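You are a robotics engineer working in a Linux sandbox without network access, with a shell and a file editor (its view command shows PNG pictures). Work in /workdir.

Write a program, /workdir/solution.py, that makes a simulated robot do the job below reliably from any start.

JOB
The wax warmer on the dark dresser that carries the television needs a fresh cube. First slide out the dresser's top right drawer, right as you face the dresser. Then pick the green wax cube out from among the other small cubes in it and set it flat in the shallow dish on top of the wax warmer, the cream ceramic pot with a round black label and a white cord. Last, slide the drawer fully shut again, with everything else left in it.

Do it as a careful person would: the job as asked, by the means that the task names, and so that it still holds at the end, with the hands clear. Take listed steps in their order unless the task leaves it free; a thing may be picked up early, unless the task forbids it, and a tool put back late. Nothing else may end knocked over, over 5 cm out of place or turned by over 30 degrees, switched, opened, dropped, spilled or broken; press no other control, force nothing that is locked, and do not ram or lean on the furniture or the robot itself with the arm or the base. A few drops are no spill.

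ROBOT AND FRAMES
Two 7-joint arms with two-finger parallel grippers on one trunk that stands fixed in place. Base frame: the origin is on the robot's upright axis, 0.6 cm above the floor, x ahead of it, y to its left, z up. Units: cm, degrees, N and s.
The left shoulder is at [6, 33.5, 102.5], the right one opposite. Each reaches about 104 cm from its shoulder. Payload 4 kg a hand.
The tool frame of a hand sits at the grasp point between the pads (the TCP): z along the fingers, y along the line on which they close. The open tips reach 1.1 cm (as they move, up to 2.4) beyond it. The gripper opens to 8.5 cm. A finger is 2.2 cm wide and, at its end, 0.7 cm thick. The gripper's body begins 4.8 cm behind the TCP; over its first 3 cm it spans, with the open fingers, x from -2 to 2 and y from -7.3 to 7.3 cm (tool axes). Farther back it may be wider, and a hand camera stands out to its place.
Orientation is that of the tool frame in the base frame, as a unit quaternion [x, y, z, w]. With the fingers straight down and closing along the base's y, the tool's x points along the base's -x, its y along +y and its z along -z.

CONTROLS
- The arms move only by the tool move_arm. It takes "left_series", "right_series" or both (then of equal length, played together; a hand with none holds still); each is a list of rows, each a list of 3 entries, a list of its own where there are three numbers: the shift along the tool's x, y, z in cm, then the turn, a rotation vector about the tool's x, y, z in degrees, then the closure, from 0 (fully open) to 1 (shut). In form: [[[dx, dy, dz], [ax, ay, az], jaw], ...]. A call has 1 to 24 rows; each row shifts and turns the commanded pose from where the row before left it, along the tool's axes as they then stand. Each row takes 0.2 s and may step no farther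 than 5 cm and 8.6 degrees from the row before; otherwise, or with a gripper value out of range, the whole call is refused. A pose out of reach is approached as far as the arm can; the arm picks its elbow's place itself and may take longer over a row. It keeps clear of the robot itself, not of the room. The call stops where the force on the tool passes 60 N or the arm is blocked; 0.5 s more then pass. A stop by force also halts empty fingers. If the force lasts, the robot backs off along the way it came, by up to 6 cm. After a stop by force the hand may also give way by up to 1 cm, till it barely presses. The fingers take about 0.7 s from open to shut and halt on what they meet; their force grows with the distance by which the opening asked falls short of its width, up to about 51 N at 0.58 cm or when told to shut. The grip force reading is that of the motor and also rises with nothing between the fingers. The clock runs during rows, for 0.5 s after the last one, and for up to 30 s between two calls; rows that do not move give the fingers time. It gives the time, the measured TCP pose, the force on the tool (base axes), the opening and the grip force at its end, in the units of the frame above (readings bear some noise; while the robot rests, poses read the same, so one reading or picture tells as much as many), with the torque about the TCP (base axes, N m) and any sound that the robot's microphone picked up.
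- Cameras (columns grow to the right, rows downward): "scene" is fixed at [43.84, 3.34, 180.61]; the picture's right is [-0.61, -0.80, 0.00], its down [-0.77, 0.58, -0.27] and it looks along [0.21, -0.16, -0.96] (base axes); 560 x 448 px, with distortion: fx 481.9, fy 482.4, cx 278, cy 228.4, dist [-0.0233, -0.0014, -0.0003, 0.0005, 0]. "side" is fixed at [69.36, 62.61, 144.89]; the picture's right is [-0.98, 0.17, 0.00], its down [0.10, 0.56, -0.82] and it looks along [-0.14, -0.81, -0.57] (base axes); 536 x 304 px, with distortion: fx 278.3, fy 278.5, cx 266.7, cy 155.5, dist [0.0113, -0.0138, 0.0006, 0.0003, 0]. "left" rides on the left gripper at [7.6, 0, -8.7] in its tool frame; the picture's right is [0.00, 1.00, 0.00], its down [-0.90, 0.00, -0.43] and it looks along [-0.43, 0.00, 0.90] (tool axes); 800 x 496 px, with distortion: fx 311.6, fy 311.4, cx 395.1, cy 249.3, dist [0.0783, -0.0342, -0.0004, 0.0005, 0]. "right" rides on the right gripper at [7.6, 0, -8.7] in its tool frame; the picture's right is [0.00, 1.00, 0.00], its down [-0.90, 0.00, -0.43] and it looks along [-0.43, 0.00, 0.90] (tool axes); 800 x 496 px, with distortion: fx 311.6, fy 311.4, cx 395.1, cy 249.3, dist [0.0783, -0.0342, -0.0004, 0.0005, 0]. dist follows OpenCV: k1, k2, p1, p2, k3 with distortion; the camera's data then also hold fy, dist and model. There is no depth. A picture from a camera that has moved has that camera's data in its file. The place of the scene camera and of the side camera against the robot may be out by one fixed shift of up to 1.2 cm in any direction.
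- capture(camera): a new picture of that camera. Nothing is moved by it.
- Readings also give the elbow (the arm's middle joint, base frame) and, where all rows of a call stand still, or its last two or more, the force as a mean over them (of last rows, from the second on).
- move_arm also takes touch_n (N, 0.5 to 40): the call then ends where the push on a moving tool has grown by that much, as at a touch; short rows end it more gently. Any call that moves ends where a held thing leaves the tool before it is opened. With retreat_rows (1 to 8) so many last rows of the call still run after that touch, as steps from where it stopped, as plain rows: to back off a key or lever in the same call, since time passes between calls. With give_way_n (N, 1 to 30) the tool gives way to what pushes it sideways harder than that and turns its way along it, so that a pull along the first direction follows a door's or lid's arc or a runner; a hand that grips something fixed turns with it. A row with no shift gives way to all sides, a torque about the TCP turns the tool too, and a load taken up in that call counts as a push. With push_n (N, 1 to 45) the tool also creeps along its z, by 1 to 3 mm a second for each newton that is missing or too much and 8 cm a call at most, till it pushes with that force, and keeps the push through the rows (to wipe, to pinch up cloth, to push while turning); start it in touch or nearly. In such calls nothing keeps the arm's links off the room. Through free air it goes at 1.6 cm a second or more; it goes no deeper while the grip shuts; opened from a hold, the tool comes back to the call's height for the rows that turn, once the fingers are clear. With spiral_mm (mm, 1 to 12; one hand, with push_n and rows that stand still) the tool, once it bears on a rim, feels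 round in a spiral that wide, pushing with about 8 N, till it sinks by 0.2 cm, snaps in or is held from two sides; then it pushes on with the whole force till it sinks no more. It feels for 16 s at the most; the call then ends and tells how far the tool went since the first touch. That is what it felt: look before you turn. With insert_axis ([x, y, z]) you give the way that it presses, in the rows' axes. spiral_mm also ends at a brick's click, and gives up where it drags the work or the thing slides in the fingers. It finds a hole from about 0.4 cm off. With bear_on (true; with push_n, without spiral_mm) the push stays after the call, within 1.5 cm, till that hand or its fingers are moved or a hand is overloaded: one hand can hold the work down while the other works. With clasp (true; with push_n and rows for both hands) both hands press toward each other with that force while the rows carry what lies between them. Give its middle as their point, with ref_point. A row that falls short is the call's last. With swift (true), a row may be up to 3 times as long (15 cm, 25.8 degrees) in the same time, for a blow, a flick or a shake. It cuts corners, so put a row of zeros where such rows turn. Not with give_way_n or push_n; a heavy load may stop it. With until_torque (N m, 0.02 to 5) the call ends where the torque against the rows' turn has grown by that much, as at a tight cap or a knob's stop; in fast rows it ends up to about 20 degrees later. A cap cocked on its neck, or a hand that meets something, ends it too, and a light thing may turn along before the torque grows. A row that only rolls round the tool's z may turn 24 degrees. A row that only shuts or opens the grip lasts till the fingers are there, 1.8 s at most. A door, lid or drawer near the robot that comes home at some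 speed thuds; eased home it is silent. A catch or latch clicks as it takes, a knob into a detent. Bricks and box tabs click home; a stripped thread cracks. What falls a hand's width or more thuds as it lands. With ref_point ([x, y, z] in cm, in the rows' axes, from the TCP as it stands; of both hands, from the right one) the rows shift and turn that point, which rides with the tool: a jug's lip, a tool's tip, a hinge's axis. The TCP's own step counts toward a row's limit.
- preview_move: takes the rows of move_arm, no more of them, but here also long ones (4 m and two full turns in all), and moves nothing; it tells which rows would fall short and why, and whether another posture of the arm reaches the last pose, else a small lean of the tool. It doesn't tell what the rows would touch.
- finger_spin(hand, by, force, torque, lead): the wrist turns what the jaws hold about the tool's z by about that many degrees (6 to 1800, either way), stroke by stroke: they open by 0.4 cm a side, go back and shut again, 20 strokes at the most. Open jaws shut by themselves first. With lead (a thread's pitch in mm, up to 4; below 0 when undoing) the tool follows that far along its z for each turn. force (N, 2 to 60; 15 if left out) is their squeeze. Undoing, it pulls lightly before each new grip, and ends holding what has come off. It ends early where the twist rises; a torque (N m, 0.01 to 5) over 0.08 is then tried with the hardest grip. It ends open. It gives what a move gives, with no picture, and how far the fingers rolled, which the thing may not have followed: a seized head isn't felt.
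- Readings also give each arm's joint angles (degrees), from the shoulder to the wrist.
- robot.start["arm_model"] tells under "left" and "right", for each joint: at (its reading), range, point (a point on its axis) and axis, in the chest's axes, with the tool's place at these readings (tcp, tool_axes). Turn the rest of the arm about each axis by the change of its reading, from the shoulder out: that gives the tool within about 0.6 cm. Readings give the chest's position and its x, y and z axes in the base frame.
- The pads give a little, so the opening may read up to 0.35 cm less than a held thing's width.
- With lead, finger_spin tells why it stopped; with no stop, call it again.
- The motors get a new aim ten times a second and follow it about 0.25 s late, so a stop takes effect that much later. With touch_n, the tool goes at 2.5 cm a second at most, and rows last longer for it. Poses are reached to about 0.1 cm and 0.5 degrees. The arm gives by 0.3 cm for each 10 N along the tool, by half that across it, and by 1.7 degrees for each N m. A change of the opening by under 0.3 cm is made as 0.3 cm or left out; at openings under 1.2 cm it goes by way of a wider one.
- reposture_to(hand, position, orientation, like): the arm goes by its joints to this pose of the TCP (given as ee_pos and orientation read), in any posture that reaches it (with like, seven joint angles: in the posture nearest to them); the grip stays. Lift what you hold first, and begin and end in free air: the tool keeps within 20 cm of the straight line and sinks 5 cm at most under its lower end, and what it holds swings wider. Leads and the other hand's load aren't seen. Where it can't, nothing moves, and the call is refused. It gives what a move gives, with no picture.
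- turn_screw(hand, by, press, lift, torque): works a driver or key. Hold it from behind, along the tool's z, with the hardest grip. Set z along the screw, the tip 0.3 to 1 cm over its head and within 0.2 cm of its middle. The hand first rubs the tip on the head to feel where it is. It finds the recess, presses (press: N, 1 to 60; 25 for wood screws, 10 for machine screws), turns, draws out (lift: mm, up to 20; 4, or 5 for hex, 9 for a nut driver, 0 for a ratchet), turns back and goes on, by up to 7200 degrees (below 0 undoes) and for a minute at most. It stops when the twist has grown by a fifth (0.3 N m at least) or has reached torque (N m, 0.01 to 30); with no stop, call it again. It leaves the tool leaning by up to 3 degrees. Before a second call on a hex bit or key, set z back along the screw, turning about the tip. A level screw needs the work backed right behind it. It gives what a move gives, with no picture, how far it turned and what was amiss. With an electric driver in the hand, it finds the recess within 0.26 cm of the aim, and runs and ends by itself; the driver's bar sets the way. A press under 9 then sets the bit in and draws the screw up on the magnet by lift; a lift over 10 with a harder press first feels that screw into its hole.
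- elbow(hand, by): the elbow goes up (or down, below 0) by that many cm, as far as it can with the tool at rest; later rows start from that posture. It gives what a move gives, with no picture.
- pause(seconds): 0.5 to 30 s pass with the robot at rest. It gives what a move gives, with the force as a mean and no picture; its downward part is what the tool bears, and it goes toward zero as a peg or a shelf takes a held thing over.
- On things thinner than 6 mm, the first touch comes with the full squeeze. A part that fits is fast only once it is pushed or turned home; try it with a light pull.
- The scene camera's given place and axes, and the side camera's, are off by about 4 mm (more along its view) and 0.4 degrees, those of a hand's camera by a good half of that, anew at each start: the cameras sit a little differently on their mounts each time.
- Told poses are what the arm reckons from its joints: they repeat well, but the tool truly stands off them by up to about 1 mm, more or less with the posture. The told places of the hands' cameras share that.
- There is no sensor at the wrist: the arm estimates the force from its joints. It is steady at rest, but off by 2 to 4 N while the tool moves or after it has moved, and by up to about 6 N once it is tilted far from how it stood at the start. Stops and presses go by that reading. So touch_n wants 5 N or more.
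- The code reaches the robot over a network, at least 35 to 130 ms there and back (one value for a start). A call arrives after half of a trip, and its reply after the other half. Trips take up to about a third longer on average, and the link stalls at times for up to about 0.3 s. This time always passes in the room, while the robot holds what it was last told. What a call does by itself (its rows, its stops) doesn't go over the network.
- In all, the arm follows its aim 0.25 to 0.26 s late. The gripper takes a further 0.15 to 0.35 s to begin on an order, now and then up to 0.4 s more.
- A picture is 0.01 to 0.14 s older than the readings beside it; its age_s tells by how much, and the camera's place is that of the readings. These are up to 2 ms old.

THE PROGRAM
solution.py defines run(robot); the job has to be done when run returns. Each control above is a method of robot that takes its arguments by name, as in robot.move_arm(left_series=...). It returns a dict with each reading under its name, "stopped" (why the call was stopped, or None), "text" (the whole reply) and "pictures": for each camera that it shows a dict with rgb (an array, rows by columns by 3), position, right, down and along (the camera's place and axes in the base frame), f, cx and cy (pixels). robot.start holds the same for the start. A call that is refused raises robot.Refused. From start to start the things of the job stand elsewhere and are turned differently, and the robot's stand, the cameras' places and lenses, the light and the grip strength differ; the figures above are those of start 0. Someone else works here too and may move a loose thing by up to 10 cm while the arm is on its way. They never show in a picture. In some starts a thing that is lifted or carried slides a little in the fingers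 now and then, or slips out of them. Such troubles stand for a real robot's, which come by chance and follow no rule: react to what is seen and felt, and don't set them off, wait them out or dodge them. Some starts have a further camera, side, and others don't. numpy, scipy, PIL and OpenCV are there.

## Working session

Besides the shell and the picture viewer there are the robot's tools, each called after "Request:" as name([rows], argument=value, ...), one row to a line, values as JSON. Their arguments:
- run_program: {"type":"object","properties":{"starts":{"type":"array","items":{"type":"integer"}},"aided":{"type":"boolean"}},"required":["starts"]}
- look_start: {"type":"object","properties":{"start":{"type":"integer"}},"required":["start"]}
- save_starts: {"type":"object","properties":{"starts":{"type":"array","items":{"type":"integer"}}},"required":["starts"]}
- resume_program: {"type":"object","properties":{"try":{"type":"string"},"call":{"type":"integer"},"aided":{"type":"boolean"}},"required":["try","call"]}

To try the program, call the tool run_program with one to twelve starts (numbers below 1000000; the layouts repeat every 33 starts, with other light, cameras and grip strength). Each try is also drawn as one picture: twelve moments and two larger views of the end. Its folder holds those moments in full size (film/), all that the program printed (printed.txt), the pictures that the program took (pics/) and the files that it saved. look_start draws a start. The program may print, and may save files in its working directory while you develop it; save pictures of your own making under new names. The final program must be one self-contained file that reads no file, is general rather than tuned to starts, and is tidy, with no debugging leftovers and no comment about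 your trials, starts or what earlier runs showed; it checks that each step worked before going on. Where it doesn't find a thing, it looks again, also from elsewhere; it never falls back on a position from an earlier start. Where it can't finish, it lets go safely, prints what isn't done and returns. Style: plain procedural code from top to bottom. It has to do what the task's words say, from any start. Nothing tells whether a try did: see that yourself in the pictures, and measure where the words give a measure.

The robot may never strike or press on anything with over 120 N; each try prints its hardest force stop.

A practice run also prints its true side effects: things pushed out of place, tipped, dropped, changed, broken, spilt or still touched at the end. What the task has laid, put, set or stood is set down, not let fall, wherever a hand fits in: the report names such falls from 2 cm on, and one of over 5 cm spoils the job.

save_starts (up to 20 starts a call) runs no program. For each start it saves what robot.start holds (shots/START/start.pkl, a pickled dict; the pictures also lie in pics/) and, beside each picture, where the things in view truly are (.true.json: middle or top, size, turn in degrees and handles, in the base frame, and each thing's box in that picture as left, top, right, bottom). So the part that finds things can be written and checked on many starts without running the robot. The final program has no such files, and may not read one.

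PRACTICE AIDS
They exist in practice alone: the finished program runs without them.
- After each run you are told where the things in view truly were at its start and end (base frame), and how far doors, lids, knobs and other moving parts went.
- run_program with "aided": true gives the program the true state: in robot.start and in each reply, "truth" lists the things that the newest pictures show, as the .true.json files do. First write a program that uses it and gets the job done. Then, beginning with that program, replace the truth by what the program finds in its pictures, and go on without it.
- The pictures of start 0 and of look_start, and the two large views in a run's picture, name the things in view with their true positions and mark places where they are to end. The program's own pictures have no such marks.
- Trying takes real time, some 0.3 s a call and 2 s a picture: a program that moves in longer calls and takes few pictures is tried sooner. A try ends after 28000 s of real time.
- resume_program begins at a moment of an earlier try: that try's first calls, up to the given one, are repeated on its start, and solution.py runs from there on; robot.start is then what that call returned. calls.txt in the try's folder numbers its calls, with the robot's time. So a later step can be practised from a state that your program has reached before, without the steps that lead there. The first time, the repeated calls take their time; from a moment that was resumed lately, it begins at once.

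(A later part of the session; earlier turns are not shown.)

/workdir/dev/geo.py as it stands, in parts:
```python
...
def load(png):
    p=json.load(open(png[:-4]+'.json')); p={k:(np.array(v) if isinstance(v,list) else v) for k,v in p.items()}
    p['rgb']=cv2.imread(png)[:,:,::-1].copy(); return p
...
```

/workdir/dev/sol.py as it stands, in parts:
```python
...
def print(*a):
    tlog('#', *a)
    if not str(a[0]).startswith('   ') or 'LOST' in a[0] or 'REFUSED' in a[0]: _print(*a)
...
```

Request:
run_program(starts=[33,34,35,36,37,38,39,40,41,42,43,44])

```text
start 33: the program ran to its end; ended at 174 s after 80 calls; force stops 0; side effects: none; picture: runs/018_start33/film.png
truly, at the start (base frame, cm): top right dresser drawer middle [89.6, -13.7, 65.4], slid to 3.83 (shut 0.0, open 28.9); wax warmer dish top [65.1, -32.4, 100.5], turned -128.0 degrees; wax warmer middle [63.6, -34.3, 95.4], turned -128.0 degrees; wax warmer switch middle [67.0, -26.7, 92.4], turned to -12.0 degrees (shut -12.0, open 12.0)
truly, at the end (base frame, cm): top right dresser drawer middle [92.1, -16.6, 65.4], slid to 0.0 (shut 0.0, open 28.9); wax cube middle [65.1, -32.6, 101.4], turned 50.0 degrees; wax warmer dish top [65.1, -32.4, 100.5], turned -128.0 degrees; wax warmer switch middle [67.0, -26.7, 92.4], turned to -12.0 degrees (shut -12.0, open 12.0); paperback middle [108.5, -22.4, 67.8], turned -140.0 degrees; wax warmer middle [63.6, -34.3, 95.4], turned -128.0 degrees; jar candle middle [75.4, -40.6, 93.8], turned -140.0 degrees; middle right dresser drawer middle [92.0, -16.6, 41.3], slid to 0.0 (shut 0.0, open 28.9); trinket dish middle [120.0, 19.6, 89.2], turned -140.0 degrees
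truly, parts that move: top right dresser drawer slides from 0 (shut) to 289 (open) mm: 38.3 at the start, -0 to 288.6 on the way, 0 at the end; wax warmer switch turns from -12 (shut) to 12 (open) degrees: -12 at the start, -12 to -12 on the way, -12 at the end; television power button slides from 0 (shut) to 2 (open) mm: -0 at the start, -0 to -0 on the way, -0 at the end; middle right dresser drawer slides from 0 (shut) to 289 (open) mm: 0 at the start, 0 to 0 on the way, 0 at the end
CUBE [21.54 17.72 -6.55] 37   
PLAN right True 3.6 camside -143 -15 [270.     0.     1.3    0.04   0.62   1.45 152.93 -15.  ]
CUBE [ 30.72 -11.57  35.33] 10   [-0.03  0.32  1.23]
The green cube lies in the dish.
Not done: shutting the drawer; the left hand didn't get where it should: out of reach

start 34: the program ran to its end; ended at 391 s after 176 calls; force stops 0; side effects: none; picture: runs/018_start34/film.png
truly, at the start (base frame, cm): top right dresser drawer middle [88.9, 4.7, 66.4], slid to 5.37 (shut 0.0, open 28.9); wax warmer dish top [67.5, -17.4, 101.6], turned -122.0 degrees; wax warmer middle [66.2, -19.5, 96.4], turned -122.0 degrees; wax warmer switch middle [68.8, -11.6, 93.4], turned to -12.0 degrees (shut -12.0, open 12.0)
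truly, at the end (base frame, cm): top right dresser drawer middle [92.8, 0.9, 66.4], slid to 0.0 (shut 0.0, open 28.9); wax cube middle [68.0, -18.1, 102.5], turned -10.0 degrees; wax warmer dish top [67.5, -17.4, 101.6], turned -122.0 degrees; trinket dish middle [116.9, 39.8, 90.4], turned -134.0 degrees
truly, parts that move: top right dresser drawer slides from 0 (shut) to 289 (open) mm: 53.7 at the start, -0 to 288.6 on the way, 0 at the end; wax warmer switch turns from -12 (shut) to 12 (open) degrees: -12 at the start, -12 to -12 on the way, -12 at the end; middle right dresser drawer slides from 0 (shut) to 289 (open) mm: 0 at the start, 0 to 0 on the way, 0 at the end; television power button slides from 0 (shut) to 2 (open) mm: -0 at the start, -0 to -0 on the way, -0 at the end
CUBE [-3.93 17.47 -6.58] 18   
PLAN left False 11.9 camside -162 -10 [270.     0.     3.82   0.69   0.69   0.12  12.48 -10.  ]
Looking again: the cube wasn't gripped
CUBE [-3.61 17.06 -6.54] 18   
PLAN left False 17.9 camside 168 -10 [240.     0.     1.69   0.09   0.09   0.37  42.41 -10.  ]
   LOST 6 [23.81 15.6   2.29] stopped in row 10 (left hand): the held thing left the tool; the commanded pose is now the measured one
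Looking again: the cube slipped out
CUBE [23.75 15.27 -6.6 ] 38   
PLAN right True 2.9 camside -142 -10 [270.     0.     0.02   0.03   0.52   2.29 165.74 -10.  ]
   LOST 1 [23.57 15.13 11.49] stopped in row 6 (right hand): the held thing left the tool; the commanded pose is now the measured one
Looking again: the cube slipped out
CUBE [23.84 14.98 -6.59] 39   
PLAN right True 3.1 camside -141 -10 [270.     0.     0.19   0.08   0.89   1.92 -94.94 -10.  ]
CUBE [ 30.8  -12.4   35.33] 33   [-0.11 -0.15  1.23]
The green cube lies in the dish.
The drawer is shut.

start 35: the program ran to its end; ended at 186 s after 88 calls; force stops 0; side effects: none; picture: runs/018_start35/film.png
truly, at the start (base frame, cm): top right dresser drawer middle [85.7, -8.3, 66.7], slid to 2.82 (shut 0.0, open 28.9); wax cube middle [72.3, -24.9, 61.1], turned -17.0 degrees; wax warmer dish top [60.8, -26.5, 101.8], turned -127.0 degrees; wax warmer middle [59.3, -28.4, 96.7], turned -127.0 degrees; wax warmer switch middle [62.6, -20.7, 93.7], turned to -12.0 degrees (shut -12.0, open 12.0)
truly, at the end (base frame, cm): top right dresser drawer middle [87.6, -10.4, 66.7], slid to -0.0 (shut 0.0, open 28.9); wax cube middle [60.7, -26.7, 102.7], turned -40.0 degrees; wax warmer dish top [60.8, -26.5, 101.8], turned -127.0 degrees; wax warmer middle [59.3, -28.4, 96.7], turned -127.0 degrees; trinket dish middle [115.1, 26.2, 90.5], turned -139.0 degrees; wax warmer switch middle [62.6, -20.7, 93.7], turned to -12.0 degrees (shut -12.0, open 12.0)
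truly, parts that move: top right dresser drawer slides from 0 (shut) to 289 (open) mm: 28.2 at the start, -0 to 288.2 on the way, -0 at the end; wax warmer switch turns from -12 (shut) to 12 (open) degrees: -12 at the start, -12 to -12 on the way, -12 at the end; middle right dresser drawer slides from 0 (shut) to 289 (open) mm: 0 at the start, 0 to 0 on the way, 0 at the end; television power button slides from 0 (shut) to 2 (open) mm: -0 at the start, -0 to -0 on the way, -0 at the end
CUBE [20.44  8.25 -6.51] 33   
PLAN right True 0.7 camside 33 -10 [ 90.     0.     0.32   0.02   0.03   0.29 -23.62 -10.  ]
CUBE [ 30.49 -12.09  34.45] 9   [ 0.08 -0.5   0.35]
The green cube lies in the dish.
The drawer is shut.

start 36: the program ran to its end; ended at 179 s after 87 calls; force stops 0; side effects: none; picture: runs/018_start36/film.png
truly, at the start (base frame, cm): top right dresser drawer middle [86.2, -13.4, 66.7], slid to 0.0 (shut 0.0, open 28.9); wax warmer dish top [58.7, -28.3, 101.9], turned -130.0 degrees; wax warmer middle [57.1, -30.2, 96.7], turned -130.0 degrees; wax warmer switch middle [60.8, -22.6, 93.7], turned to -12.0 degrees (shut -12.0, open 12.0); television power button middle [71.3, -29.8, 100.8], slid to -0.0 (shut 0.0, open 0.2); jar candle middle [68.8, -36.9, 95.2], turned -142.0 degrees
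truly, at the end (base frame, cm): top right dresser drawer middle [86.2, -13.4, 66.7], slid to -0.0 (shut 0.0, open 28.9); wax cube middle [59.1, -28.2, 102.8], turned 50.0 degrees; wax warmer dish top [58.7, -28.3, 101.9], turned -130.0 degrees; wax warmer middle [57.1, -30.2, 96.7], turned -130.0 degrees; trinket dish middle [115.4, 21.8, 90.7], turned -142.0 degrees; wax warmer switch middle [60.8, -22.6, 93.7], turned to -12.0 degrees (shut -12.0, open 12.0)
truly, parts that move: top right dresser drawer slides from 0 (shut) to 289 (open) mm: 0 at the start, 0 to 288.3 on the way, -0 at the end; wax warmer switch turns from -12 (shut) to 12 (open) degrees: -12 at the start, -12 to -12 on the way, -12 at the end; television power button slides from 0 (shut) to 2 (open) mm: -0 at the start, -0 to -0 on the way, -0 at the end; middle right dresser drawer slides from 0 (shut) to 289 (open) mm: 0 at the start, 0 to 0 on the way, 0 at the end
CUBE [12.46  9.54 -6.51] 4   
PLAN right True 0.3 camside 4 -5 [90.    0.    0.05  0.    0.06  0.14  7.61 -5.  ]
CUBE [ 30.72 -11.4   35.57] 11   [0.09 0.47 1.47]
The green cube lies in the dish.
The drawer is shut.

start 37: the program ran to its end; ended at 181 s after 89 calls; force stops 0; side effects: none; picture: runs/018_start37/film.png
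truly, at the start (base frame, cm): top right dresser drawer middle [87.1, 4.3, 66.1], slid to 2.67 (shut 0.0, open 28.9); wax cube middle [70.7, -17.3, 60.6], turned -51.0 degrees; wax warmer dish top [64.5, -16.8, 101.3], turned -120.0 degrees; wax warmer middle [63.3, -19.0, 96.1], turned -120.0 degrees; wax warmer switch middle [65.6, -10.9, 93.1], turned to -12.0 degrees (shut -12.0, open 12.0); jar candle middle [75.9, -23.6, 95.0], turned -132.0 degrees
truly, at the end (base frame, cm): top right dresser drawer middle [89.0, 2.5, 66.1], slid to -0.0 (shut 0.0, open 28.9); wax cube middle [64.7, -17.3, 102.2], turned 70.0 degrees; wax warmer dish top [64.5, -16.8, 101.3], turned -120.0 degrees; trinket dish middle [111.7, 42.3, 90.0], turned -132.0 degrees
truly, parts that move: top right dresser drawer slides from 0 (shut) to 289 (open) mm: 26.7 at the start, -0 to 288.6 on the way, -0 at the end; wax warmer switch turns from -12 (shut) to 12 (open) degrees: -12 at the start, -12 to -12 on the way, -12 at the end; middle right dresser drawer slides from 0 (shut) to 289 (open) mm: 0 at the start, 0 to 0 on the way, 0 at the end; television power button slides from 0 (shut) to 2 (open) mm: -0 at the start, -0 to -0 on the way, -0 at the end
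CUBE [27.33 10.16 -6.57] -11   
PLAN right True 5.1 camside -101 -15 [  0.     0.     1.59   1.67   2.     1.25 122.19 -15.  ]
CUBE [ 31.29 -11.2   35.79] 21   [-0.04  0.63  1.69]
The green cube lies in the dish.
The drawer is shut.

start 38: the program ran to its end; ended at 186 s after 88 calls; force stops 0; side effects: none; picture: runs/018_start38/film.png
truly, at the start (base frame, cm): top right dresser drawer middle [95.6, -4.2, 66.2], slid to 0.0 (shut 0.0, open 28.9); wax warmer dish top [70.6, -22.8, 101.4], turned -121.0 degrees; wax warmer middle [69.3, -24.9, 96.2], turned -121.0 degrees; wax warmer switch middle [71.8, -17.0, 93.2], turned to -12.0 degrees (shut -12.0, open 12.0); television power button middle [83.3, -22.5, 100.3], slid to -0.0 (shut 0.0, open 0.2)
truly, at the end (base frame, cm): top right dresser drawer middle [95.6, -4.2, 66.2], slid to -0.0 (shut 0.0, open 28.9); wax cube middle [71.7, -23.2, 102.3], turned -110.0 degrees; wax warmer dish top [70.6, -22.8, 101.4], turned -121.0 degrees
truly, parts that move: top right dresser drawer slides from 0 (shut) to 289 (open) mm: 0 at the start, 0 to 288.6 on the way, -0 at the end; wax warmer switch turns from -12 (shut) to 12 (open) degrees: -12 at the start, -12 to -12 on the way, -12 at the end; television power button slides from 0 (shut) to 2 (open) mm: -0 at the start, -0 to -0 on the way, -0 at the end; middle right dresser drawer slides from 0 (shut) to 289 (open) mm: 0 at the start, 0 to 0 on the way, 0 at the end
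CUBE [21.91  7.54 -5.05] 4   
PLAN right True 0.8 camside 4 -15 [ 90.     0.     0.03   0.     0.05   0.44  19.53 -15.  ]
CUBE [ 30.41 -12.04  36.24] 22   [-0.24  0.43  2.14]
The green cube lies in the dish.
The drawer is shut.

start 39: the program ran to its end; ended at 172 s after 87 calls; force stops 0; side effects: none; picture: runs/018_start39/film.png
truly, at the start (base frame, cm): top right dresser drawer middle [86.9, -4.0, 66.0], slid to 0.0 (shut 0.0, open 28.9); wax warmer dish top [62.1, -23.0, 101.2], turned -120.0 degrees; wax warmer middle [60.9, -25.2, 96.0], turned -120.0 degrees; wax warmer switch middle [63.3, -17.1, 93.0], turned to -12.0 degrees (shut -12.0, open 12.0)
truly, at the end (base frame, cm): top right dresser drawer middle [86.9, -4.0, 66.0], slid to -0.0 (shut 0.0, open 28.9); wax cube middle [62.1, -23.1, 102.2], turned -40.0 degrees; wax warmer dish top [62.1, -23.0, 101.2], turned -120.0 degrees; trinket dish middle [110.0, 35.5, 90.0], turned -132.0 degrees; wax warmer middle [60.9, -25.2, 96.0], turned -120.0 degrees
truly, parts that move: top right dresser drawer slides from 0 (shut) to 289 (open) mm: 0 at the start, 0 to 288.6 on the way, -0 at the end; wax warmer switch turns from -12 (shut) to 12 (open) degrees: -12 at the start, -12 to -12 on the way, -12 at the end; television power button slides from 0 (shut) to 2 (open) mm: -0 at the start, -0 to -0 on the way, -0 at the end; middle right dresser drawer slides from 0 (shut) to 289 (open) mm: 0 at the start, 0 to 0 on the way, 0 at the end
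CUBE [16.2   5.   -6.48] -4   
PLAN right True 2.0 camside -4 -25 [ 90.     0.     0.43   0.     0.     0.83   6.63 -25.  ]
CUBE [ 30.78 -12.1   34.59] 3   [-0.11 -0.38  0.49]
The green cube lies in the dish.
The drawer is shut.

start 40: the program ran to its end; ended at 180 s after 88 calls; force stops 0; side effects: none; picture: runs/018_start40/film.png
truly, at the start (base frame, cm): top right dresser drawer middle [85.2, -11.6, 65.0], slid to 3.54 (shut 0.0, open 28.9); wax cube middle [66.8, -22.4, 59.5], turned -43.0 degrees; wax warmer dish top [60.4, -29.8, 100.1], turned -128.0 degrees; wax warmer middle [58.8, -31.7, 95.0], turned -128.0 degrees; wax warmer switch middle [62.3, -24.1, 92.0], turned to -12.0 degrees (shut -12.0, open 12.0); television power button middle [73.0, -31.0, 99.1], slid to -0.0 (shut 0.0, open 0.2); jar candle middle [70.6, -38.1, 93.7], turned -140.0 degrees
truly, at the end (base frame, cm): top right dresser drawer middle [87.5, -14.3, 65.0], slid to -0.0 (shut 0.0, open 28.9); wax cube middle [60.7, -29.9, 101.1], turned -120.0 degrees; wax warmer dish top [60.4, -29.8, 100.1], turned -128.0 degrees; wax warmer middle [58.8, -31.7, 95.0], turned -128.0 degrees; trinket dish middle [115.8, 21.7, 88.9], turned -140.0 degrees; cased model car middle [95.7, -8.9, 60.8], turned -140.0 degrees; cased model car middle [105.7, -0.6, 60.8], turned -140.0 degrees; wax warmer switch middle [62.3, -24.1, 92.0], turned to -12.0 degrees (shut -12.0, open 12.0); cased model car middle [85.7, -17.2, 60.8], turned -140.0 degrees
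truly, parts that move: top right dresser drawer slides from 0 (shut) to 289 (open) mm: 35.4 at the start, -0 to 288.6 on the way, -0 at the end; wax warmer switch turns from -12 (shut) to 12 (open) degrees: -12 at the start, -12 to -12 on the way, -12 at the end; television power button slides from 0 (shut) to 2 (open) mm: -0 at the start, -0 to -0 on the way, -0 at the end; middle right dresser drawer slides from 0 (shut) to 289 (open) mm: 0 at the start, 0 to 0 on the way, 0 at the end
CUBE [20.63 15.79 -6.51] 9   
PLAN right True 1.4 camside -171 -5 [270.     0.     0.72   0.     0.     0.7  -78.84  -5.  ]
CUBE [ 30.46 -11.79  35.12] 20   [-0.64  0.18  1.02]
The green cube lies in the dish.
The drawer is shut.

start 41: the program ran to its end; ended at 180 s after 88 calls; force stops 0; side effects: none; picture: runs/018_start41/film.png
truly, at the start (base frame, cm): top right dresser drawer middle [92.1, 4.0, 65.0], slid to 2.56 (shut 0.0, open 28.9); wax warmer dish top [70.8, -18.4, 100.1], turned -116.0 degrees; wax warmer middle [69.7, -20.6, 95.0], turned -116.0 degrees; wax warmer switch middle [71.5, -12.4, 92.0], turned to -12.0 degrees (shut -12.0, open 12.0)
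truly, at the end (base frame, cm): top right dresser drawer middle [94.1, 2.4, 65.0], slid to -0.0 (shut 0.0, open 28.9); wax cube middle [70.9, -18.5, 101.1], turned -110.0 degrees; wax warmer dish top [70.8, -18.4, 100.1], turned -116.0 degrees
truly, parts that move: top right dresser drawer slides from 0 (shut) to 289 (open) mm: 25.6 at the start, 0 to 288.6 on the way, -0 at the end; wax warmer switch turns from -12 (shut) to 12 (open) degrees: -12 at the start, -12 to -12 on the way, -12 at the end; middle right dresser drawer slides from 0 (shut) to 289 (open) mm: 0 at the start, 0 to 0 on the way, 0 at the end; television power button slides from 0 (shut) to 2 (open) mm: -0 at the start, -0 to -0 on the way, -0 at the end
CUBE [25.4   8.51 -6.5 ] 35   
PLAN right True 1.8 camside -55 -15 [  0.     0.     0.7    0.     0.03   0.81  73.45 -15.  ]
CUBE [ 30.69 -11.81  35.25] 18   [-0.21  0.15  1.15]
The green cube lies in the dish.
The drawer is shut.

start 42: the program ran to its end; ended at 200 s after 103 calls; force stops 0; side effects: none; picture: runs/018_start42/film.png
truly, at the start (base frame, cm): top right dresser drawer middle [89.6, 0.1, 66.3], slid to 0.0 (shut 0.0, open 28.9); wax warmer dish top [65.9, -20.2, 101.4], turned -117.0 degrees; wax warmer middle [64.8, -22.4, 96.3], turned -117.0 degrees; wax warmer switch middle [66.7, -14.3, 93.3], turned to -12.0 degrees (shut -12.0, open 12.0); jar candle middle [77.5, -26.5, 94.8], turned -129.0 degrees
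truly, at the end (base frame, cm): top right dresser drawer middle [89.6, 0.1, 66.3], slid to 0.0 (shut 0.0, open 28.9); wax cube middle [66.1, -20.3, 102.3], turned 70.0 degrees; wax warmer dish top [65.9, -20.2, 101.4], turned -117.0 degrees; trinket dish middle [110.6, 40.8, 90.1], turned -129.0 degrees; wax warmer middle [64.8, -22.4, 96.3], turned -117.0 degrees
truly, parts that move: top right dresser drawer slides from 0 (shut) to 289 (open) mm: 0 at the start, 0 to 288.5 on the way, 0 at the end; wax warmer switch turns from -12 (shut) to 12 (open) degrees: -12 at the start, -12 to -12 on the way, -12 at the end; middle right dresser drawer slides from 0 (shut) to 289 (open) mm: 0 at the start, 0 to 0 on the way, 0 at the end; television power button slides from 0 (shut) to 2 (open) mm: -0 at the start, -0 to -0 on the way, -0 at the end
CUBE [17.42  9.59 -6.46] 25   
PLAN right True 0.3 camside 25 -10 [ 90.     0.     0.02   0.     0.04   0.18  -6.05 -10.  ]
CUBE [ 30.95 -10.74  35.4 ] 19   [0.1  0.45 1.3 ]
The green cube lies in the dish.
The drawer is shut.

start 43: the program ran to its end; ended at 196 s after 95 calls; force stops 0; side effects: none; picture: runs/018_start43/film.png
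truly, at the start (base frame, cm): top right dresser drawer middle [77.8, 49.5, 65.4], slid to 0.0 (shut 0.0, open 28.9); wax warmer dish top [69.7, 19.4, 100.5], turned -83.0 degrees; wax warmer switch middle [67.0, 24.7, 92.4], turned to -12.0 degrees (shut -12.0, open 12.0); wax warmer middle [70.0, 16.9, 95.4], turned -83.0 degrees; television power button middle [79.5, 27.5, 99.5], slid to -0.0 (shut 0.0, open 0.2)
truly, at the end (base frame, cm): top right dresser drawer middle [77.8, 49.5, 65.4], slid to 0.0 (shut 0.0, open 28.9); wax cube middle [70.1, 19.5, 101.4], turned -60.0 degrees; wax warmer dish top [69.7, 19.4, 100.5], turned -83.0 degrees
truly, parts that move: top right dresser drawer slides from 0 (shut) to 289 (open) mm: 0 at the start, 0 to 288.6 on the way, 0 at the end; wax warmer switch turns from -12 (shut) to 12 (open) degrees: -12 at the start, -12 to -12 on the way, -12 at the end; television power button slides from 0 (shut) to 2 (open) mm: -0 at the start, -0 to -0 on the way, -0 at the end; middle right dresser drawer slides from 0 (shut) to 289 (open) mm: 0 at the start, 0 to 0 on the way, 0 at the end
CUBE [ 9.82 21.   -6.51] 8   
PLAN left True 13.5 camside -172 -25 [270.     0.     6.01   4.87   4.95   1.85 116.32 -25.  ]
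CUBE [ 30.81 -11.26  35.5 ] 33   [-0.33  0.34  1.4 ]
The green cube lies in the dish.
The drawer is shut.

start 44: the program ran to its end; ended at 238 s after 119 calls; force stops 0; side effects: none; picture: runs/018_start44/film.png
truly, at the start (base frame, cm): top right dresser drawer middle [86.2, -5.6, 66.7], slid to 4.01 (shut 0.0, open 28.9); wax cube middle [76.3, -18.6, 61.2], turned -20.0 degrees; wax warmer dish top [63.2, -26.1, 101.9], turned -124.0 degrees; wax warmer middle [61.9, -28.2, 96.7], turned -124.0 degrees; wax warmer switch middle [64.7, -20.3, 93.7], turned to -12.0 degrees (shut -12.0, open 12.0); jar candle middle [74.1, -33.6, 95.2], turned -136.0 degrees
truly, at the end (base frame, cm): top right dresser drawer middle [89.0, -8.5, 66.7], slid to -0.0 (shut 0.0, open 28.9); wax cube middle [63.1, -26.5, 102.8], turned -40.0 degrees; wax warmer dish top [63.2, -26.1, 101.9], turned -124.0 degrees; trinket dish middle [114.3, 29.6, 90.6], turned -136.0 degrees; wax warmer middle [61.9, -28.2, 96.7], turned -124.0 degrees; wax warmer switch middle [64.7, -20.3, 93.7], turned to -12.0 degrees (shut -12.0, open 12.0)
truly, parts that move: top right dresser drawer slides from 0 (shut) to 289 (open) mm: 40.1 at the start, -0 to 288.6 on the way, -0 at the end; wax warmer switch turns from -12 (shut) to 12 (open) degrees: -12 at the start, -12 to -12 on the way, -12 at the end; middle right dresser drawer slides from 0 (shut) to 289 (open) mm: 0 at the start, 0 to 0 on the way, 0 at the end; television power button slides from 0 (shut) to 2 (open) mm: -0 at the start, -0 to -0 on the way, -0 at the end
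CUBE [16.17  9.64 -6.46] 26   
PLAN right True 1.7 camside 26 -5 [ 90.     0.     1.24   0.     0.13   0.33 -19.96  -5.  ]
CUBE [ 30.89 -11.87  34.98] 6   [-0.05 -0.07  0.88]
The green cube lies in the dish.
Not done: shutting the drawer; the drawer doesn't go fully home
```

```bash
cd /workdir/runs; tail -22 018_start33/moves.txt | cut -c1-330; echo; grep '^#' 018_start44/moves.txt | cut -c1-260; echo; grep '^#' 018_start42/moves.txt | cut -c1-260
```

```text
   picture 14
#    fit 2 ['0.039', '0.226'] 0.022 [ 65.03 -32.71 101.46  49.79   2.54   1.73]
# CUBE [ 30.72 -11.57  35.33] 10   [-0.03  0.32  1.23]
# The green cube lies in the dish.
   route 2 2 4.3
  142.7 right [ 45.84 -36.3  118.2 ] F [0.1, -2.1, 0.1] w 8.5 0.1 J [53.9, 14.5, 54.1, 75.5, 14.0, 93.3, -17.4] None []
  146.3 right [ 34.04 -41.29 118.52] F [1.1, 0.0, -0.6] w 8.5 0.0 J [82.4, 12.7, 120.1, 84.9, -10.9, 101.2, -8.8] None []
  147.1 left [ 34.    41.3  118.49] F [0.3, -1.2, 0.9] w 8.47 0.2 J [71.1, 19.0, 119.3, 85.0, -17.1, 103.9, -134.5] None []
   route 2 2 4.7
  150.6 left [54.3  26.92 95.34] F [0.4, -0.7, 0.3] w 8.47 0.0 J [27.4, 34.3, 58.1, 100.8, -59.6, 76.0, -119.2] None []
  153.9 left [61.18 24.15 78.4 ] F [1.2, -0.3, 0.0] w 8.47 0.0 J [-16.1, 54.4, -1.1, 114.5, -106.7, 50.2, -102.5] None []
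   picture 15
#    OUT felt 28.95 seen 29.00 match 0.89 
  155.4 left [59.36 21.72 68.94] F [0.5, -1.6, -0.9] w 3.39 0.1 J [-16.2, 71.8, -2.3, 113.3, -118.0, 60.4, -83.4] None []
  158.0 left [62.12 18.41 66.35] F [-0.5, -0.3, -0.6] w 3.39 0.1 J [-12.2, 75.4, -4.4, 107.1, -121.5, 57.4, -85.4] None []
  159.3 left [62.13 18.41 66.38] F [0.5, -0.4, 0.3] w 1.23 23.9 J [-12.2, 75.4, -4.5, 107.1, -121.5, 57.4, -85.4] None []
  164.5 left [78.86 -1.05 65.7 ] F [-11.5, 11.9, -1.3] w 1.19 23.6 J [6.9, 82.6, -14.0, 68.3, -121.2, 29.3, -109.2] None []
  169.4 left [82.03 -4.78 65.33] F [-8.6, 15.0, -2.9] w 1.61 16.3 J [10.1, 86.8, -15.1, 56.1, -111.7, 24.8, -121.1] None []
#    slid to -1.60 None [-3.09 17.01 -2.9 ]
  171.0 left [81.91 -4.57 65.04] F [-0.6, 0.6, -2.7] w 3.57 0.0 J [9.9, 86.9, -15.2, 56.4, -111.9, 24.8, -120.7] None []
  173.6 left [80.38  0.65 80.47] F [0.9, -0.3, -1.5] w 3.36 0.1 J [3.9, 65.9, -16.5, 72.7, -93.9, 21.6, -138.7] None []
# Not done: shutting the drawer; the left hand didn't get where it should: out of reach

#    HOLD 2.734737879401825 {'hand': 'left', 'side': 1, 'slant': 0, 'joints': array([ -16.65,   58.43,    0.  ,   90.66,  -92.62,   46.5 , -128.79])}
#    slid to 29.82 stopped in row 21 (left hand): the force on the tool changed by as much as was asked; the commanded pose now lies on the row's line, as far along as the tool got [1.78 1.18 1.  ]
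#    OUT felt 29.00 seen 28.70 match 0.95 
#    WARMER [ 30.94 -11.82  34.1 ] 
#    fit 2 ['0.087', '0.208'] 0.043 [58.76 -0.88 61.07 69.96  2.75  1.88]
# CUBE [16.17  9.64 -6.46] 26   
# PLAN right True 1.7 camside 26 -5 [ 90.     0.     1.24   0.     0.13   0.33 -19.96  -5.  ]
#    refit (array([ 0.13, -0.13,  0.  ]), -0.6752114632286307)
#    feel stopped in row 15 (right hand): the force on the tool changed by as much as was asked; the commanded pose now lies on the row's line, as far along as the tool got -0.33 F 3.7 [-0.01  0.09 -0.33]
#    gripped 2.73 26.4
#    dish 0.65 0.65
#    feel stopped in row 16 (right hand): the force on the tool changed by as much as was asked; the commanded pose now lies on the row's line, as far along as the tool got 0.25 F 0.1 [-0.03  0.06  0.25]
#    WARMER [ 30.95 -11.81  34.1 ] 
#    fit 2 ['0.059', '0.253'] 0.030 [ 63.25 -26.55 102.43 -40.11   2.76   1.89]
# CUBE [ 30.89 -11.87  34.98] 6   [-0.05 -0.07  0.88]
# The green cube lies in the dish.
#    OUT felt 28.70 seen 28.65 match 0.95 
#    slid to -1.30 None [ 2.06 29.39  0.  ]
#    SHUT False [ 77.28   3.42  67.42 134.33  -0.13] 
#    OUT felt 0.00 seen 0.15 match 0.41 
#    slid to -0.86 None [ 2.85 18.85  5.1 ]
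#    SHUT False [ 77.22   3.45  67.46 134.28  -0.09] 
#    OUT felt 0.00 seen 0.15 match 0.41 
#    slid to -0.88 None [ 3.62 17.92  5.2 ]
#    SHUT False [ 77.46   3.28  67.27 134.39  -0.29] 
#    OUT felt 0.00 seen 0.15 match 0.41 
# Not done: shutting the drawer; the drawer doesn't go fully home

#    HOLD 3.337951397160644 {'hand': 'left', 'side': 1, 'slant': 0, 'joints': array([-18.9 ,  56.68,  -0.  ,  95.98,  80.14, -44.91,  56.47])}
#    slid to 29.30 stopped in row 14 (left hand): the force on the tool changed by as much as was asked; the commanded pose now lies on the row's line, as far along as the tool got [ 2.18  2.35 -1.  ]
#    OUT felt 29.00 seen 29.20 match 0.92 
#    WARMER [ 30.75 -11.13  34.1 ] 
#    fit 2 ['0.092', '0.225'] 0.037 [58.69  3.02 60.77 76.05  2.76  1.88]
# CUBE [17.42  9.59 -6.46] 25   
# PLAN right True 0.3 camside 25 -10 [ 90.     0.     0.02   0.     0.04   0.18  -6.05 -10.  ]
#    refit (array([0.07, 0.42, 0.  ]), -2.7150478320349194)
#    feel stopped in row 16 (right hand): the force on the tool changed by as much as was asked; the commanded pose now lies on the row's line, as far along as the tool got -0.52 F 0.4 [ 0.08  0.04 -0.52]
#    gripped 2.75 83.3
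#    dish 0.67 0.67
#    feel stopped in row 15 (right hand): the force on the tool changed by as much as was asked; the commanded pose now lies on the row's line, as far along as the tool got 0.46 F 1.7 [-0.04  0.02  0.46]
#    WARMER [ 30.76 -11.17  34.1 ] 
#    fit 2 ['0.097', '0.275'] 0.035 [ 65.87 -20.32 102.65  69.27   2.67   1.83]
# CUBE [ 30.95 -10.74  35.4 ] 19   [0.1  0.45 1.3 ]
# The green cube lies in the dish.
#    OUT felt 29.20 seen 29.20 match 0.91 
#    slid to 0.44 stopped in row 13 (left hand): the force on the tool changed by as much as was asked; the commanded pose now lies on the row's line, as far along as the tool got [ 0.51  4.1  -2.  ]
#    SHUT True [ 76.6   10.76  67.48 140.72   0.51] 
#    OUT felt 0.44 seen 0.20 match 0.40 
#    slid to 0.36 stopped in row 7 (left hand): the force on the tool changed by as much as was asked; the commanded pose now lies on the row's line, as far along as the tool got [ 0.94  1.94 -1.  ]
#    SHUT True [ 76.65  10.73  67.39 140.79   0.48] 
# The drawer is shut.
```

```bash
cd /workdir/runs; grep '^#' 018_start34/moves.txt | cut -c1-200; for r in 018_*; do echo -n "$r "; grep 'SHUT' $r/moves.txt | tr '\n' ' '; echo; done
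```

```text
#    HOLD 2.3779231484105963 {'hand': 'left', 'side': 1, 'slant': 0, 'joints': array([ -25.62,   61.48,   -0.  ,   81.67,  -81.73,   50.7 , -136.43])}
#    slid to 28.87 stopped in row 16 (left hand): the force on the tool changed by as much as was asked; the commanded pose now lies on the row's line, as far along as the tool got [-3.81 -0.64  1.7 ]
#    OUT felt 28.87 seen 28.90 match 0.88 
#    WARMER [ 30.53 -11.76  34.1 ] 
#    fit 2 ['0.175', '0.323'] 0.056 [70.52 27.11 61.13 63.58  2.4   1.64]
# CUBE [-3.93 17.47 -6.58] 18   
#    plans [33.4, 30.4, 11.9, inf]
# PLAN left False 11.9 camside -162 -10 [270.     0.     3.82   0.69   0.69   0.12  12.48 -10.  ]
#    refit (array([-0.83, -0.77,  0.  ]), -1.6882618229692479)
# Looking again: the cube wasn't gripped
#    WARMER [ 30.32 -12.18  34.1 ] 
#    fit 2 ['0.093', '0.181'] 0.038 [70.59 26.61 61.18 63.66  2.41  1.73]
# CUBE [-3.61 17.06 -6.54] 18   
#    plans [32.5, 28.0, 17.9, inf]
# PLAN left False 17.9 camside 168 -10 [240.     0.     1.69   0.09   0.09   0.37  42.41 -10.  ]
#    refit (array([-0.86, -0.03,  0.  ]), 0.3762201836431251)
#    feel stopped in row 15 (left hand): the force on the tool changed by as much as was asked; the commanded pose now lies on the row's line, as far along as the tool got -0.20 F 2.0 [-0.03  0.11 -0.
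#    gripped 3.29 58.7
#    LOST 6 [23.81 15.6   2.29] stopped in row 10 (left hand): the held thing left the tool; the commanded pose is now the measured one
# Looking again: the cube slipped out
#    WARMER [ 30.56 -12.33  34.1 ] 
#    fit 2 ['0.084', '0.226'] 0.036 [53.19  5.99 61.45 84.26  2.37  1.61]
# CUBE [23.75 15.27 -6.6 ] 38   
# PLAN right True 2.9 camside -142 -10 [270.     0.     0.02   0.03   0.52   2.29 165.74 -10.  ]
#    refit (array([-0.33,  0.1 ,  0.  ]), 3.0265716736338635)
#    feel stopped in row 14 (right hand): the force on the tool changed by as much as was asked; the commanded pose now lies on the row's line, as far along as the tool got -0.04 F 1.9 [ 0.06  0.05 -0
#    gripped 2.45 58.7
#    LOST 1 [23.57 15.13 11.49] stopped in row 6 (right hand): the held thing left the tool; the commanded pose is now the measured one
# Looking again: the cube slipped out
#    WARMER [ 30.42 -11.93  34.1 ] 
#    fit 2 ['0.078', '0.218'] 0.025 [53.31  5.72 61.3  84.94  2.38  1.62]
# CUBE [23.84 14.98 -6.59] 39   
# PLAN right True 3.1 camside -141 -10 [270.     0.     0.19   0.08   0.89   1.92 -94.94 -10.  ]
#    refit (array([-0.46, -0.02,  0.  ]), -0.2740111332081022)
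#    feel stopped in row 14 (right hand): the force on the tool changed by as much as was asked; the commanded pose now lies on the row's line, as far along as the tool got -0.05 F 1.3 [-0.14  0.01 -0
#    gripped 2.45 58.8
#    dish 0.64 0.64
#    feel stopped in row 15 (right hand): the force on the tool changed by as much as was asked; the commanded pose now lies on the row's line, as far along as the tool got 0.36 F 2.4 [0.02 0.   0.36]
#    WARMER [ 30.93 -12.27  34.1 ] 
#    fit 2 ['0.085', '0.216'] 0.036 [ 68.11 -18.36 102.44 -10.68   2.47   1.7 ]
# CUBE [ 30.8  -12.4   35.33] 33   [-0.11 -0.15  1.23]
# The green cube lies in the dish.
#    OUT felt 28.90 seen 28.90 match 0.89 
#    slid to -0.08 stopped in row 16 (left hand): the force on the tool changed by as much as was asked; the commanded pose now lies on the row's line, as far along as the tool got [-0.02  4.88  3.3 ]
#    SHUT True [ 80.4   12.53  67.26 136.07   0.12] 
# The drawer is shut.
018_start33 
018_start34 #    SHUT True [ 80.4   12.53  67.26 136.07   0.12]  
018_start35 #    SHUT True [ 76.32   2.02  67.7  130.58  -0.05]  
018_start36 #    SHUT True [ 75.81  -0.31  67.71 128.46  -0.29]  
018_start37 #    SHUT True [ 76.71  13.7   66.71 138.55   0.05]  
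018_start38 #    SHUT True [ 83.15   7.44  67.21 136.71  -0.1 ]  
018_start39 #    SHUT True [ 74.14   7.7   67.02 138.05  -0.05]  
018_start40 #    SHUT True [ 76.45  -1.56  65.85 129.76   0.15]  
018_start41 #    SHUT True [ 80.82  12.89  65.7  141.57  -0.11]  
018_start42 #    SHUT True [ 76.6   10.76  67.48 140.72   0.51]  #    SHUT True [ 76.65  10.73  67.39 140.79   0.48]  
018_start43 #    SHUT True [ 61.3   50.91  65.87 176.68  -0.23]  
018_start44 #    SHUT False [ 77.28   3.42  67.42 134.33  -0.13]  #    SHUT False [ 77.22   3.45  67.46 134.28  -0.09]  #    SHUT False [ 77.46   3.28  67.27 134.39  -0.29]  
```

```bash
cd /workdir/dev; cat > t30.py <<'E'
import pickle,sys,numpy as np
from scipy.spatial.transform import Rotation as R
np.set_printoptions(precision=2,suppress=True,linewidth=200)
r=sys.argv[1]; a,b=int(sys.argv[2]),int(sys.argv[3]) or None
L=pickle.load(open(f'/workdir/runs/{r}/log.pkl','rb')); room=pickle.load(open(f'/workdir/runs/{r}/room.pkl','rb'))
A=room['axes']; h=sys.argv[4] if len(sys.argv)>4 else 'left'
for l in L[a:b]:
    M=R.from_quat(l[h+'_orientation']).as_matrix(); p=np.array(l[h+'_ee_pos'])
    print('%.1f'%l['time_s'],A@(p+0.5*M[:,2]-room['origin']),'pitch %.1f'%np.degrees(np.arcsin(-M[2,2])),'x',A@M[:,0],'F',A@l[h+'_force'],'M',A@l[h+'_moment'],l[h+'_grip_width'],l[h+'_finger_force'],(l['stopped'] or '')[:30], [x for x in l['text'].split('\n') if not any(x.startswith(k) for k in ('left_','right_','time_s','chest'))])
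E
python3 t30.py 018_start33 -8 0; echo; python3 t30.py 018_start33 3 14; echo; python3 t30.py 018_start44 -40 0 | cut -c1-200
```

```text
153.9 [-2.97 33.98 11.98] pitch 35.0 x [ 1.  0. -0.] F [-0.72 -1.    0.  ] M [-0.14  0.23  0.24] 8.47 0.0  []
155.4 [-0.02 33.27  2.56] pitch 30.0 x [ 1. -0. -0.] F [ 0.65 -1.55 -0.9 ] M [ 0.01 -0.06  0.27] 3.39 0.1  ["left joints allow a turn about the tool's z of: [310.0, -180.0]"]
158.0 [ 0.01 28.96 -0.03] pitch 30.1 x [ 1.   -0.    0.01] F [ 0.58  0.09 -0.6 ] M [0.12 0.15 0.19] 3.39 0.1  ["left joints allow a turn about the tool's z of: [340.0, -180.0]"]
159.3 [-0.   28.95 -0.  ] pitch 30.1 x [ 1.   -0.    0.01] F [-0.12 -0.63  0.3 ] M [0.1  0.14 0.14] 1.23 23.9  ["left joints allow a turn about the tool's z of: [340.0, -180.0]"]
164.5 [-0.26  3.29 -0.69] pitch 31.0 x [ 1.   -0.01 -0.  ] F [ 1.13 16.51 -1.3 ] M [-0.    0.33 -0.06] 1.19 23.6  ["left joints allow a turn about the tool's z of: [360.0, -160.0]"]
169.4 [-0.28 -1.6  -1.06] pitch 30.3 x [ 1. -0.  0.] F [-3.09 17.01 -2.9 ] M [0.17 0.29 0.09] 1.61 16.3  ["left joints allow a turn about the tool's z of: [360.0, -160.0]"]
171.0 [-0.32 -1.36 -1.35] pitch 30.6 x [ 1. -0.  0.] F [ 0.07  0.85 -2.7 ] M [-0.05  0.15  0.1 ] 3.57 0.0  ["left joints allow a turn about the tool's z of: [360.0, -160.0]"]
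173.6 [-2.51  3.63 14.06] pitch 33.6 x [ 1.    0.01 -0.01] F [-0.49 -0.81 -1.5 ] M [0.04 0.19 0.04] 3.36 0.1  ["left joints allow a turn about the tool's z of: [360.0, -30.0]"]

18.0 [-15.41  21.14  11.76] pitch 35.0 x [ 1.   -0.01  0.  ] F [-0.33 -0.54  0.6 ] M [-0.03  0.05  0.03] 8.5 0.0  []
18.7 [-15.42  21.15  11.78] pitch 35.0 x [ 1.   -0.01  0.  ] F [-0.25 -0.48  0.4 ] M [-0.02  0.05  0.04] 8.5 0.0  ["left joints allow a turn about the tool's z of: [360.0, -30.0]"]
20.3 [-1.48 20.13  7.79] pitch 30.1 x [ 1.   -0.01 -0.  ] F [-1.38 -2.08 -1.7 ] M [-0.12  0.31 -0.02] 8.5 0.0  ["left joints allow a turn about the tool's z of: [350.0, -160.0]"]
21.7 [-2.45 12.05  2.7 ] pitch 30.3 x [ 1. -0.  0.] F [ 0.63 -0.91 -0.1 ] M [0.03 0.04 0.23] 8.5 0.0  ["left joints allow a turn about the tool's z of: [350.0, -160.0]"]
23.9 [-0.05  8.46  2.58] pitch 29.7 x [ 1. -0. -0.] F [-0.41 -0.6  -1.5 ] M [0.07 0.13 0.03] 3.36 0.0  ["left joints allow a turn about the tool's z of: [360.0, -160.0]"]
26.7 [ 0.11  4.14 -0.07] pitch 29.7 x [ 1. -0.  0.] F [-0.93 -0.13 -1.5 ] M [ 0.12  0.23 -0.05] 3.36 0.1  ["left joints allow a turn about the tool's z of: [360.0, -160.0]"]
28.1 [0.05 4.04 0.03] pitch 29.6 x [ 1.   -0.    0.01] F [-0.99 -2.4  -0.3 ] M [0.22 0.44 0.05] 1.23 24.1  ["left joints allow a turn about the tool's z of: [360.0, -160.0]"]
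32.6 [ 0.23 25.98  0.29] pitch 29.4 x [1. 0. 0.] F [ -0.4  -18.77  -1.5 ] M [0.11 0.35 0.19] 1.23 23.7  ["left joints allow a turn about the tool's z of: [340.0, -180.0]"]
37.5 [ 0.06 30.16  0.64] pitch 28.9 x [1. 0. 0.] F [-1.03 -2.96  0.2 ] M [0.16 0.12 0.09] 1.29 23.6 stopped in row 21 (left hand): ["left joints allow a turn about the tool's z of: [330.0, -180.0]", "stopped in row 21 (left hand): the force on the tool changed by as much as was asked; the commanded pose now lies on the row's line, as far along as the tool got"]
38.6 [ 0.08 30.17  0.61] pitch 28.9 x [ 1.    0.   -0.01] F [-0.62 -3.14 -1.3 ] M [-0.04 -0.02 -0.04] 3.43 0.0  ["left joints allow a turn about the tool's z of: [330.0, -180.0]"]
40.8 [-3.05 34.02 12.  ] pitch 35.0 x [ 1.  0. -0.] F [-0.04 -2.91 -0.5 ] M [-0.21  0.02 -0.1 ] 3.43 0.1  ["left joints allow a turn about the tool's z of: [310.0, -160.0]"]

143.3 [ 4.42 57.17 50.6 ] pitch 89.9 x [-0.7   0.72 -0.  ] F [-0.83  1.14  0.9 ] M [0.14 0.16 0.07] 8.5 0.1  []
147.4 [ 4.41 57.18 50.6 ] pitch 89.9 x [-0.7   0.72 -0.  ] F [-1.34  0.09  1.  ] M [0.02 0.2  0.07] 8.5 0.1  []
151.2 [ 4.42 57.17 50.6 ] pitch 89.9 x [-0.7   0.72 -0.  ] F [-0.47  1.92  1.  ] M [0.29 0.12 0.09] 8.5 0.2  []
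153.7 [ 4.42 57.17 50.6 ] pitch 89.9 x [-0.7   0.72 -0.  ] F [0.1  2.05 0.7 ] M [0.28 0.06 0.08] 8.5 0.3  []
156.3 [ 4.42 57.17 50.6 ] pitch 89.9 x [-0.7   0.72 -0.  ] F [-0.26  1.84  0.2 ] M [0.28 0.12 0.09] 8.5 0.0  []
159.3 [ 4.42 57.17 50.6 ] pitch 89.7 x [-0.7   0.72 -0.  ] F [0.29 0.84 0.6 ] M [ 0.17 -0.02  0.05] 8.5 0.1  []
160.2 [ 4.42 57.17 50.6 ] pitch 89.7 x [-0.7   0.72 -0.  ] F [0.36 0.91 0.7 ] M [ 0.17 -0.03  0.05] 8.5 0.0  ["left joints allow a turn about the tool's z of: [300.0, -100.0]"]
163.8 [ 5.75 38.15 45.17] pitch 19.5 x [ 0.22  0.5  -0.84] F [ 0.03  2.4  -1.9 ] M [0.33 0.08 0.03] 8.5 0.1  []
167.5 [-3.01 33.69 12.01] pitch 34.9 x [ 1. -0. -0.] F [0.72 0.98 0.3 ] M [ 0.19 -0.16  0.2 ] 8.5 0.1  []
169.2 [-0.02 32.94  2.52] pitch 29.9 x [1. 0. 0.] F [-0.08 -1.06  1.2 ] M [-0.13 -0.01 -0.02] 3.43 0.1  ["left joints allow a turn about the tool's z of: [280.0, -180.0]"]
171.8 [ 0.07 28.63 -0.07] pitch 30.1 x [1. 0. 0.] F [1.23 2.32 1.6 ] M [ 0.03 -0.21  0.1 ] 3.43 0.0  ["left joints allow a turn about the tool's z of: [300.0, -180.0]"]
173.1 [ 0.09 28.63 -0.  ] pitch 30.0 x [1. 0. 0.] F [2.06 0.89 2.5 ] M [ 0.08 -0.21  0.21] 1.25 26.0  ["left joints allow a turn about the tool's z of: [300.0, -180.0]"]
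178.3 [-0.14  3.24 -0.6 ] pitch 31.1 x [ 1.   -0.01 -0.  ] F [ 4.2  19.75  3.3 ] M [-0.01 -0.37  0.07] 1.21 26.8  ["left joints allow a turn about the tool's z of: [360.0, -160.0]"]
183.3 [-0.15 -1.3  -0.59] pitch 30.4 x [1. 0. 0.] F [ 2.06 29.39  0.  ] M [ 0.23 -0.28 -0.12] 1.21 26.3  ["left joints allow a turn about the tool's z of: [360.0, -160.0]"]
185.4 [-0.18 -1.2  -0.67] pitch 30.5 x [ 1. -0.  0.] F [ 0.6   2.68 -1.5 ] M [ 0.18 -0.26 -0.06] 3.43 0.1  ["left joints allow a turn about the tool's z of: [360.0, -160.0]"]
188.0 [-2.59  3.43 13.17] pitch 33.4 x [ 1.  0. -0.] F [ 1.77  0.19 -0.3 ] M [ 0.09 -0.35  0.13] 3.39 0.2  ["left joints allow a turn about the tool's z of: [360.0, -140.0]"]
189.7 [-2.58  3.41 13.13] pitch 33.7 x [ 1.    0.   -0.01] F [ 1.83 -0.31 -2.2 ] M [ 0.32 -0.25  0.15] 8.5 0.2  ["left joints allow a turn about the tool's z of: [360.0, -140.0]"]
191.1 [-2.96  7.94  2.99] pitch 29.8 x [1. 0. 0.] F [ 2.06  0.75 -1.1 ] M [ 0.02 -0.3   0.14] 8.5 0.1  ["left joints allow a turn about the tool's z of: [350.0, -160.0]"]
192.8 [-1.94 16.03  7.99] pitch 30.0 x [ 1. -0.  0.] F [ 0.05 -1.34 -1.  ] M [ 0.03 -0.2   0.03] 8.5 0.2  ["left joints allow a turn about the tool's z of: [360.0, -160.0]"]
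194.6 [-16.07  16.96  12.03] pitch 34.8 x [1. 0. 0.] F [ 1.34 -0.51 -0.5 ] M [ 0.19 -0.11  0.19] 8.5 0.0  ["left joints allow a turn about the tool's z of: [310.0, -40.0]"]
197.8 [-0.09  4.53  2.41] pitch 30.5 x [ 1. -0. -0.] F [-0.33  1.77  0.7 ] M [ 0.03 -0.18 -0.14] 3.35 0.0  ["left joints allow a turn about the tool's z of: [360.0, -160.0]"]
200.6 [0.1  0.15 0.04] pitch 29.8 x [ 1.  0. -0.] F [0.5  0.77 0.3 ] M [ 0.07 -0.17  0.01] 3.35 0.0  ["left joints allow a turn about the tool's z of: [360.0, -160.0]"]
201.9 [0.14 0.07 0.17] pitch 29.7 x [ 1.   -0.    0.01] F [0.  0.  1.1] M [ 0.18  0.05 -0.01] 1.25 27.4  ["left joints allow a turn about the tool's z of: [360.0, -160.0]"]
204.3 [-0.15 -0.86 -0.38] pitch 30.8 x [ 1. -0. -0.] F [ 2.85 18.85  5.1 ] M [ 0.21 -0.12 -0.1 ] 1.21 26.0  ["left joints allow a turn about the tool's z of: [360.0, -160.0]"]
206.2 [-0.19 -0.76 -0.46] pitch 30.8 x [ 1. -0. -0.] F [ 0.3   1.41 -0.8 ] M [ 0.05 -0.24  0.  ] 3.35 0.0  ["left joints allow a turn about the tool's z of: [360.0, -160.0]"]
208.6 [-2.85  3.95 12.35] pitch 33.9 x [ 1.    0.01 -0.01] F [ 0.08  0.49 -0.5 ] M [ 0.19 -0.16 -0.2 ] 3.39 0.2  ["left joints allow a turn about the tool's z of: [360.0, -140.0]"]
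210.2 [-2.9   3.98 12.3 ] pitch 33.9 x [ 1.    0.01 -0.01] F [-0.21 -0.07  0.1 ] M [ 0.06 -0.14 -0.23] 8.5 0.1  ["left joints allow a turn about the tool's z of: [360.0, -140.0]"]
211.7 [-2.95  8.01  2.99] pitch 30.1 x [1. 0. 0.] F [ 1.84  0.26 -0.2 ] M [ 0.08 -0.21  0.18] 8.5 0.1  ["left joints allow a turn about the tool's z of: [360.0, -160.0]"]
213.2 [-1.95 16.02  8.07] pitch 30.2 x [ 1. -0. -0.] F [-0.07 -0.21 -0.4 ] M [-0.16 -0.08 -0.1 ] 8.5 0.1  ["left joints allow a turn about the tool's z of: [360.0, -160.0]"]
215.0 [-16.07  17.02  11.91] pitch 34.8 x [ 1.   -0.    0.01] F [0.57 0.42 1.1 ] M [ 0.02 -0.13 -0.09] 8.5 0.1  ["left joints allow a turn about the tool's z of: [360.0, -40.0]"]
218.3 [-0.07  4.39  2.44] pitch 30.1 x [ 1.   -0.   -0.01] F [ 1.21  0.48 -1.3 ] M [ 0.17 -0.15  0.13] 3.39 0.1  ["left joints allow a turn about the tool's z of: [360.0, -160.0]"]
220.9 [ 0.18  0.21 -0.07] pitch 29.9 x [ 1. -0.  0.] F [1.72 1.53 0.4 ] M [ 0.09 -0.33  0.02] 3.39 0.2  ["left joints allow a turn about the tool's z of: [360.0, -160.0]"]
222.1 [0.16 0.13 0.17] pitch 29.7 x [ 1.   -0.    0.01] F [ 1.2  -0.23  0.7 ] M [ 0.33 -0.18  0.05] 1.25 26.8  ["left joints allow a turn about the tool's z of: [360.0, -160.0]"]
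224.6 [-0.14 -0.88 -0.38] pitch 30.8 x [ 1. -0. -0.] F [ 3.62 17.92  5.2 ] M [ 0.12 -0.19 -0.03] 1.21 26.7  ["left joints allow a turn about the tool's z of: [360.0, -160.0]"]
226.2 [-0.12 -0.81 -0.48] pitch 30.9 x [ 1. -0. -0.] F [-0.19  1.63 -0.4 ] M [-0.04 -0.22 -0.09] 3.35 0.1  ["left joints allow a turn about the tool's z of: [360.0, -160.0]"]
229.4 [-2.83  4.11 12.1 ] pitch 34.2 x [ 1.    0.01 -0.01] F [-0.41  0.85 -0.7 ] M [ 0.2  -0.12 -0.08] 3.39 0.1  ["left joints allow a turn about the tool's z of: [360.0, -140.0]"]
231.8 [-2.95  4.11 12.17] pitch 34.2 x [ 1.    0.01 -0.01] F [ 0.43  0.42 -0.2 ] M [ 0.1  -0.14  0.02] 8.5 0.1  ["left joints allow a turn about the tool's z of: [360.0, -140.0]"]
233.2 [-2.97  8.    3.09] pitch 29.9 x [ 1. -0.  0.] F [ 0.73  2.11 -0.5 ] M [ 0.12 -0.21  0.02] 8.5 0.1  ["left joints allow a turn about the tool's z of: [360.0, -160.0]"]
234.8 [-1.89 16.04  8.05] pitch 30.0 x [1. 0. 0.] F [ 0.57  0.13 -1.1 ] M [ 0.05 -0.35 -0.05] 8.5 0.0  ["left joints allow a turn about the tool's z of: [360.0, -160.0]"]
236.6 [-15.99  16.84  11.98] pitch 35.5 x [1.   0.01 0.  ] F [1.78 0.76 0.4 ] M [ 0.17 -0.14  0.17] 8.5 0.0  ["left joints allow a turn about the tool's z of: [360.0, -40.0]"]
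```

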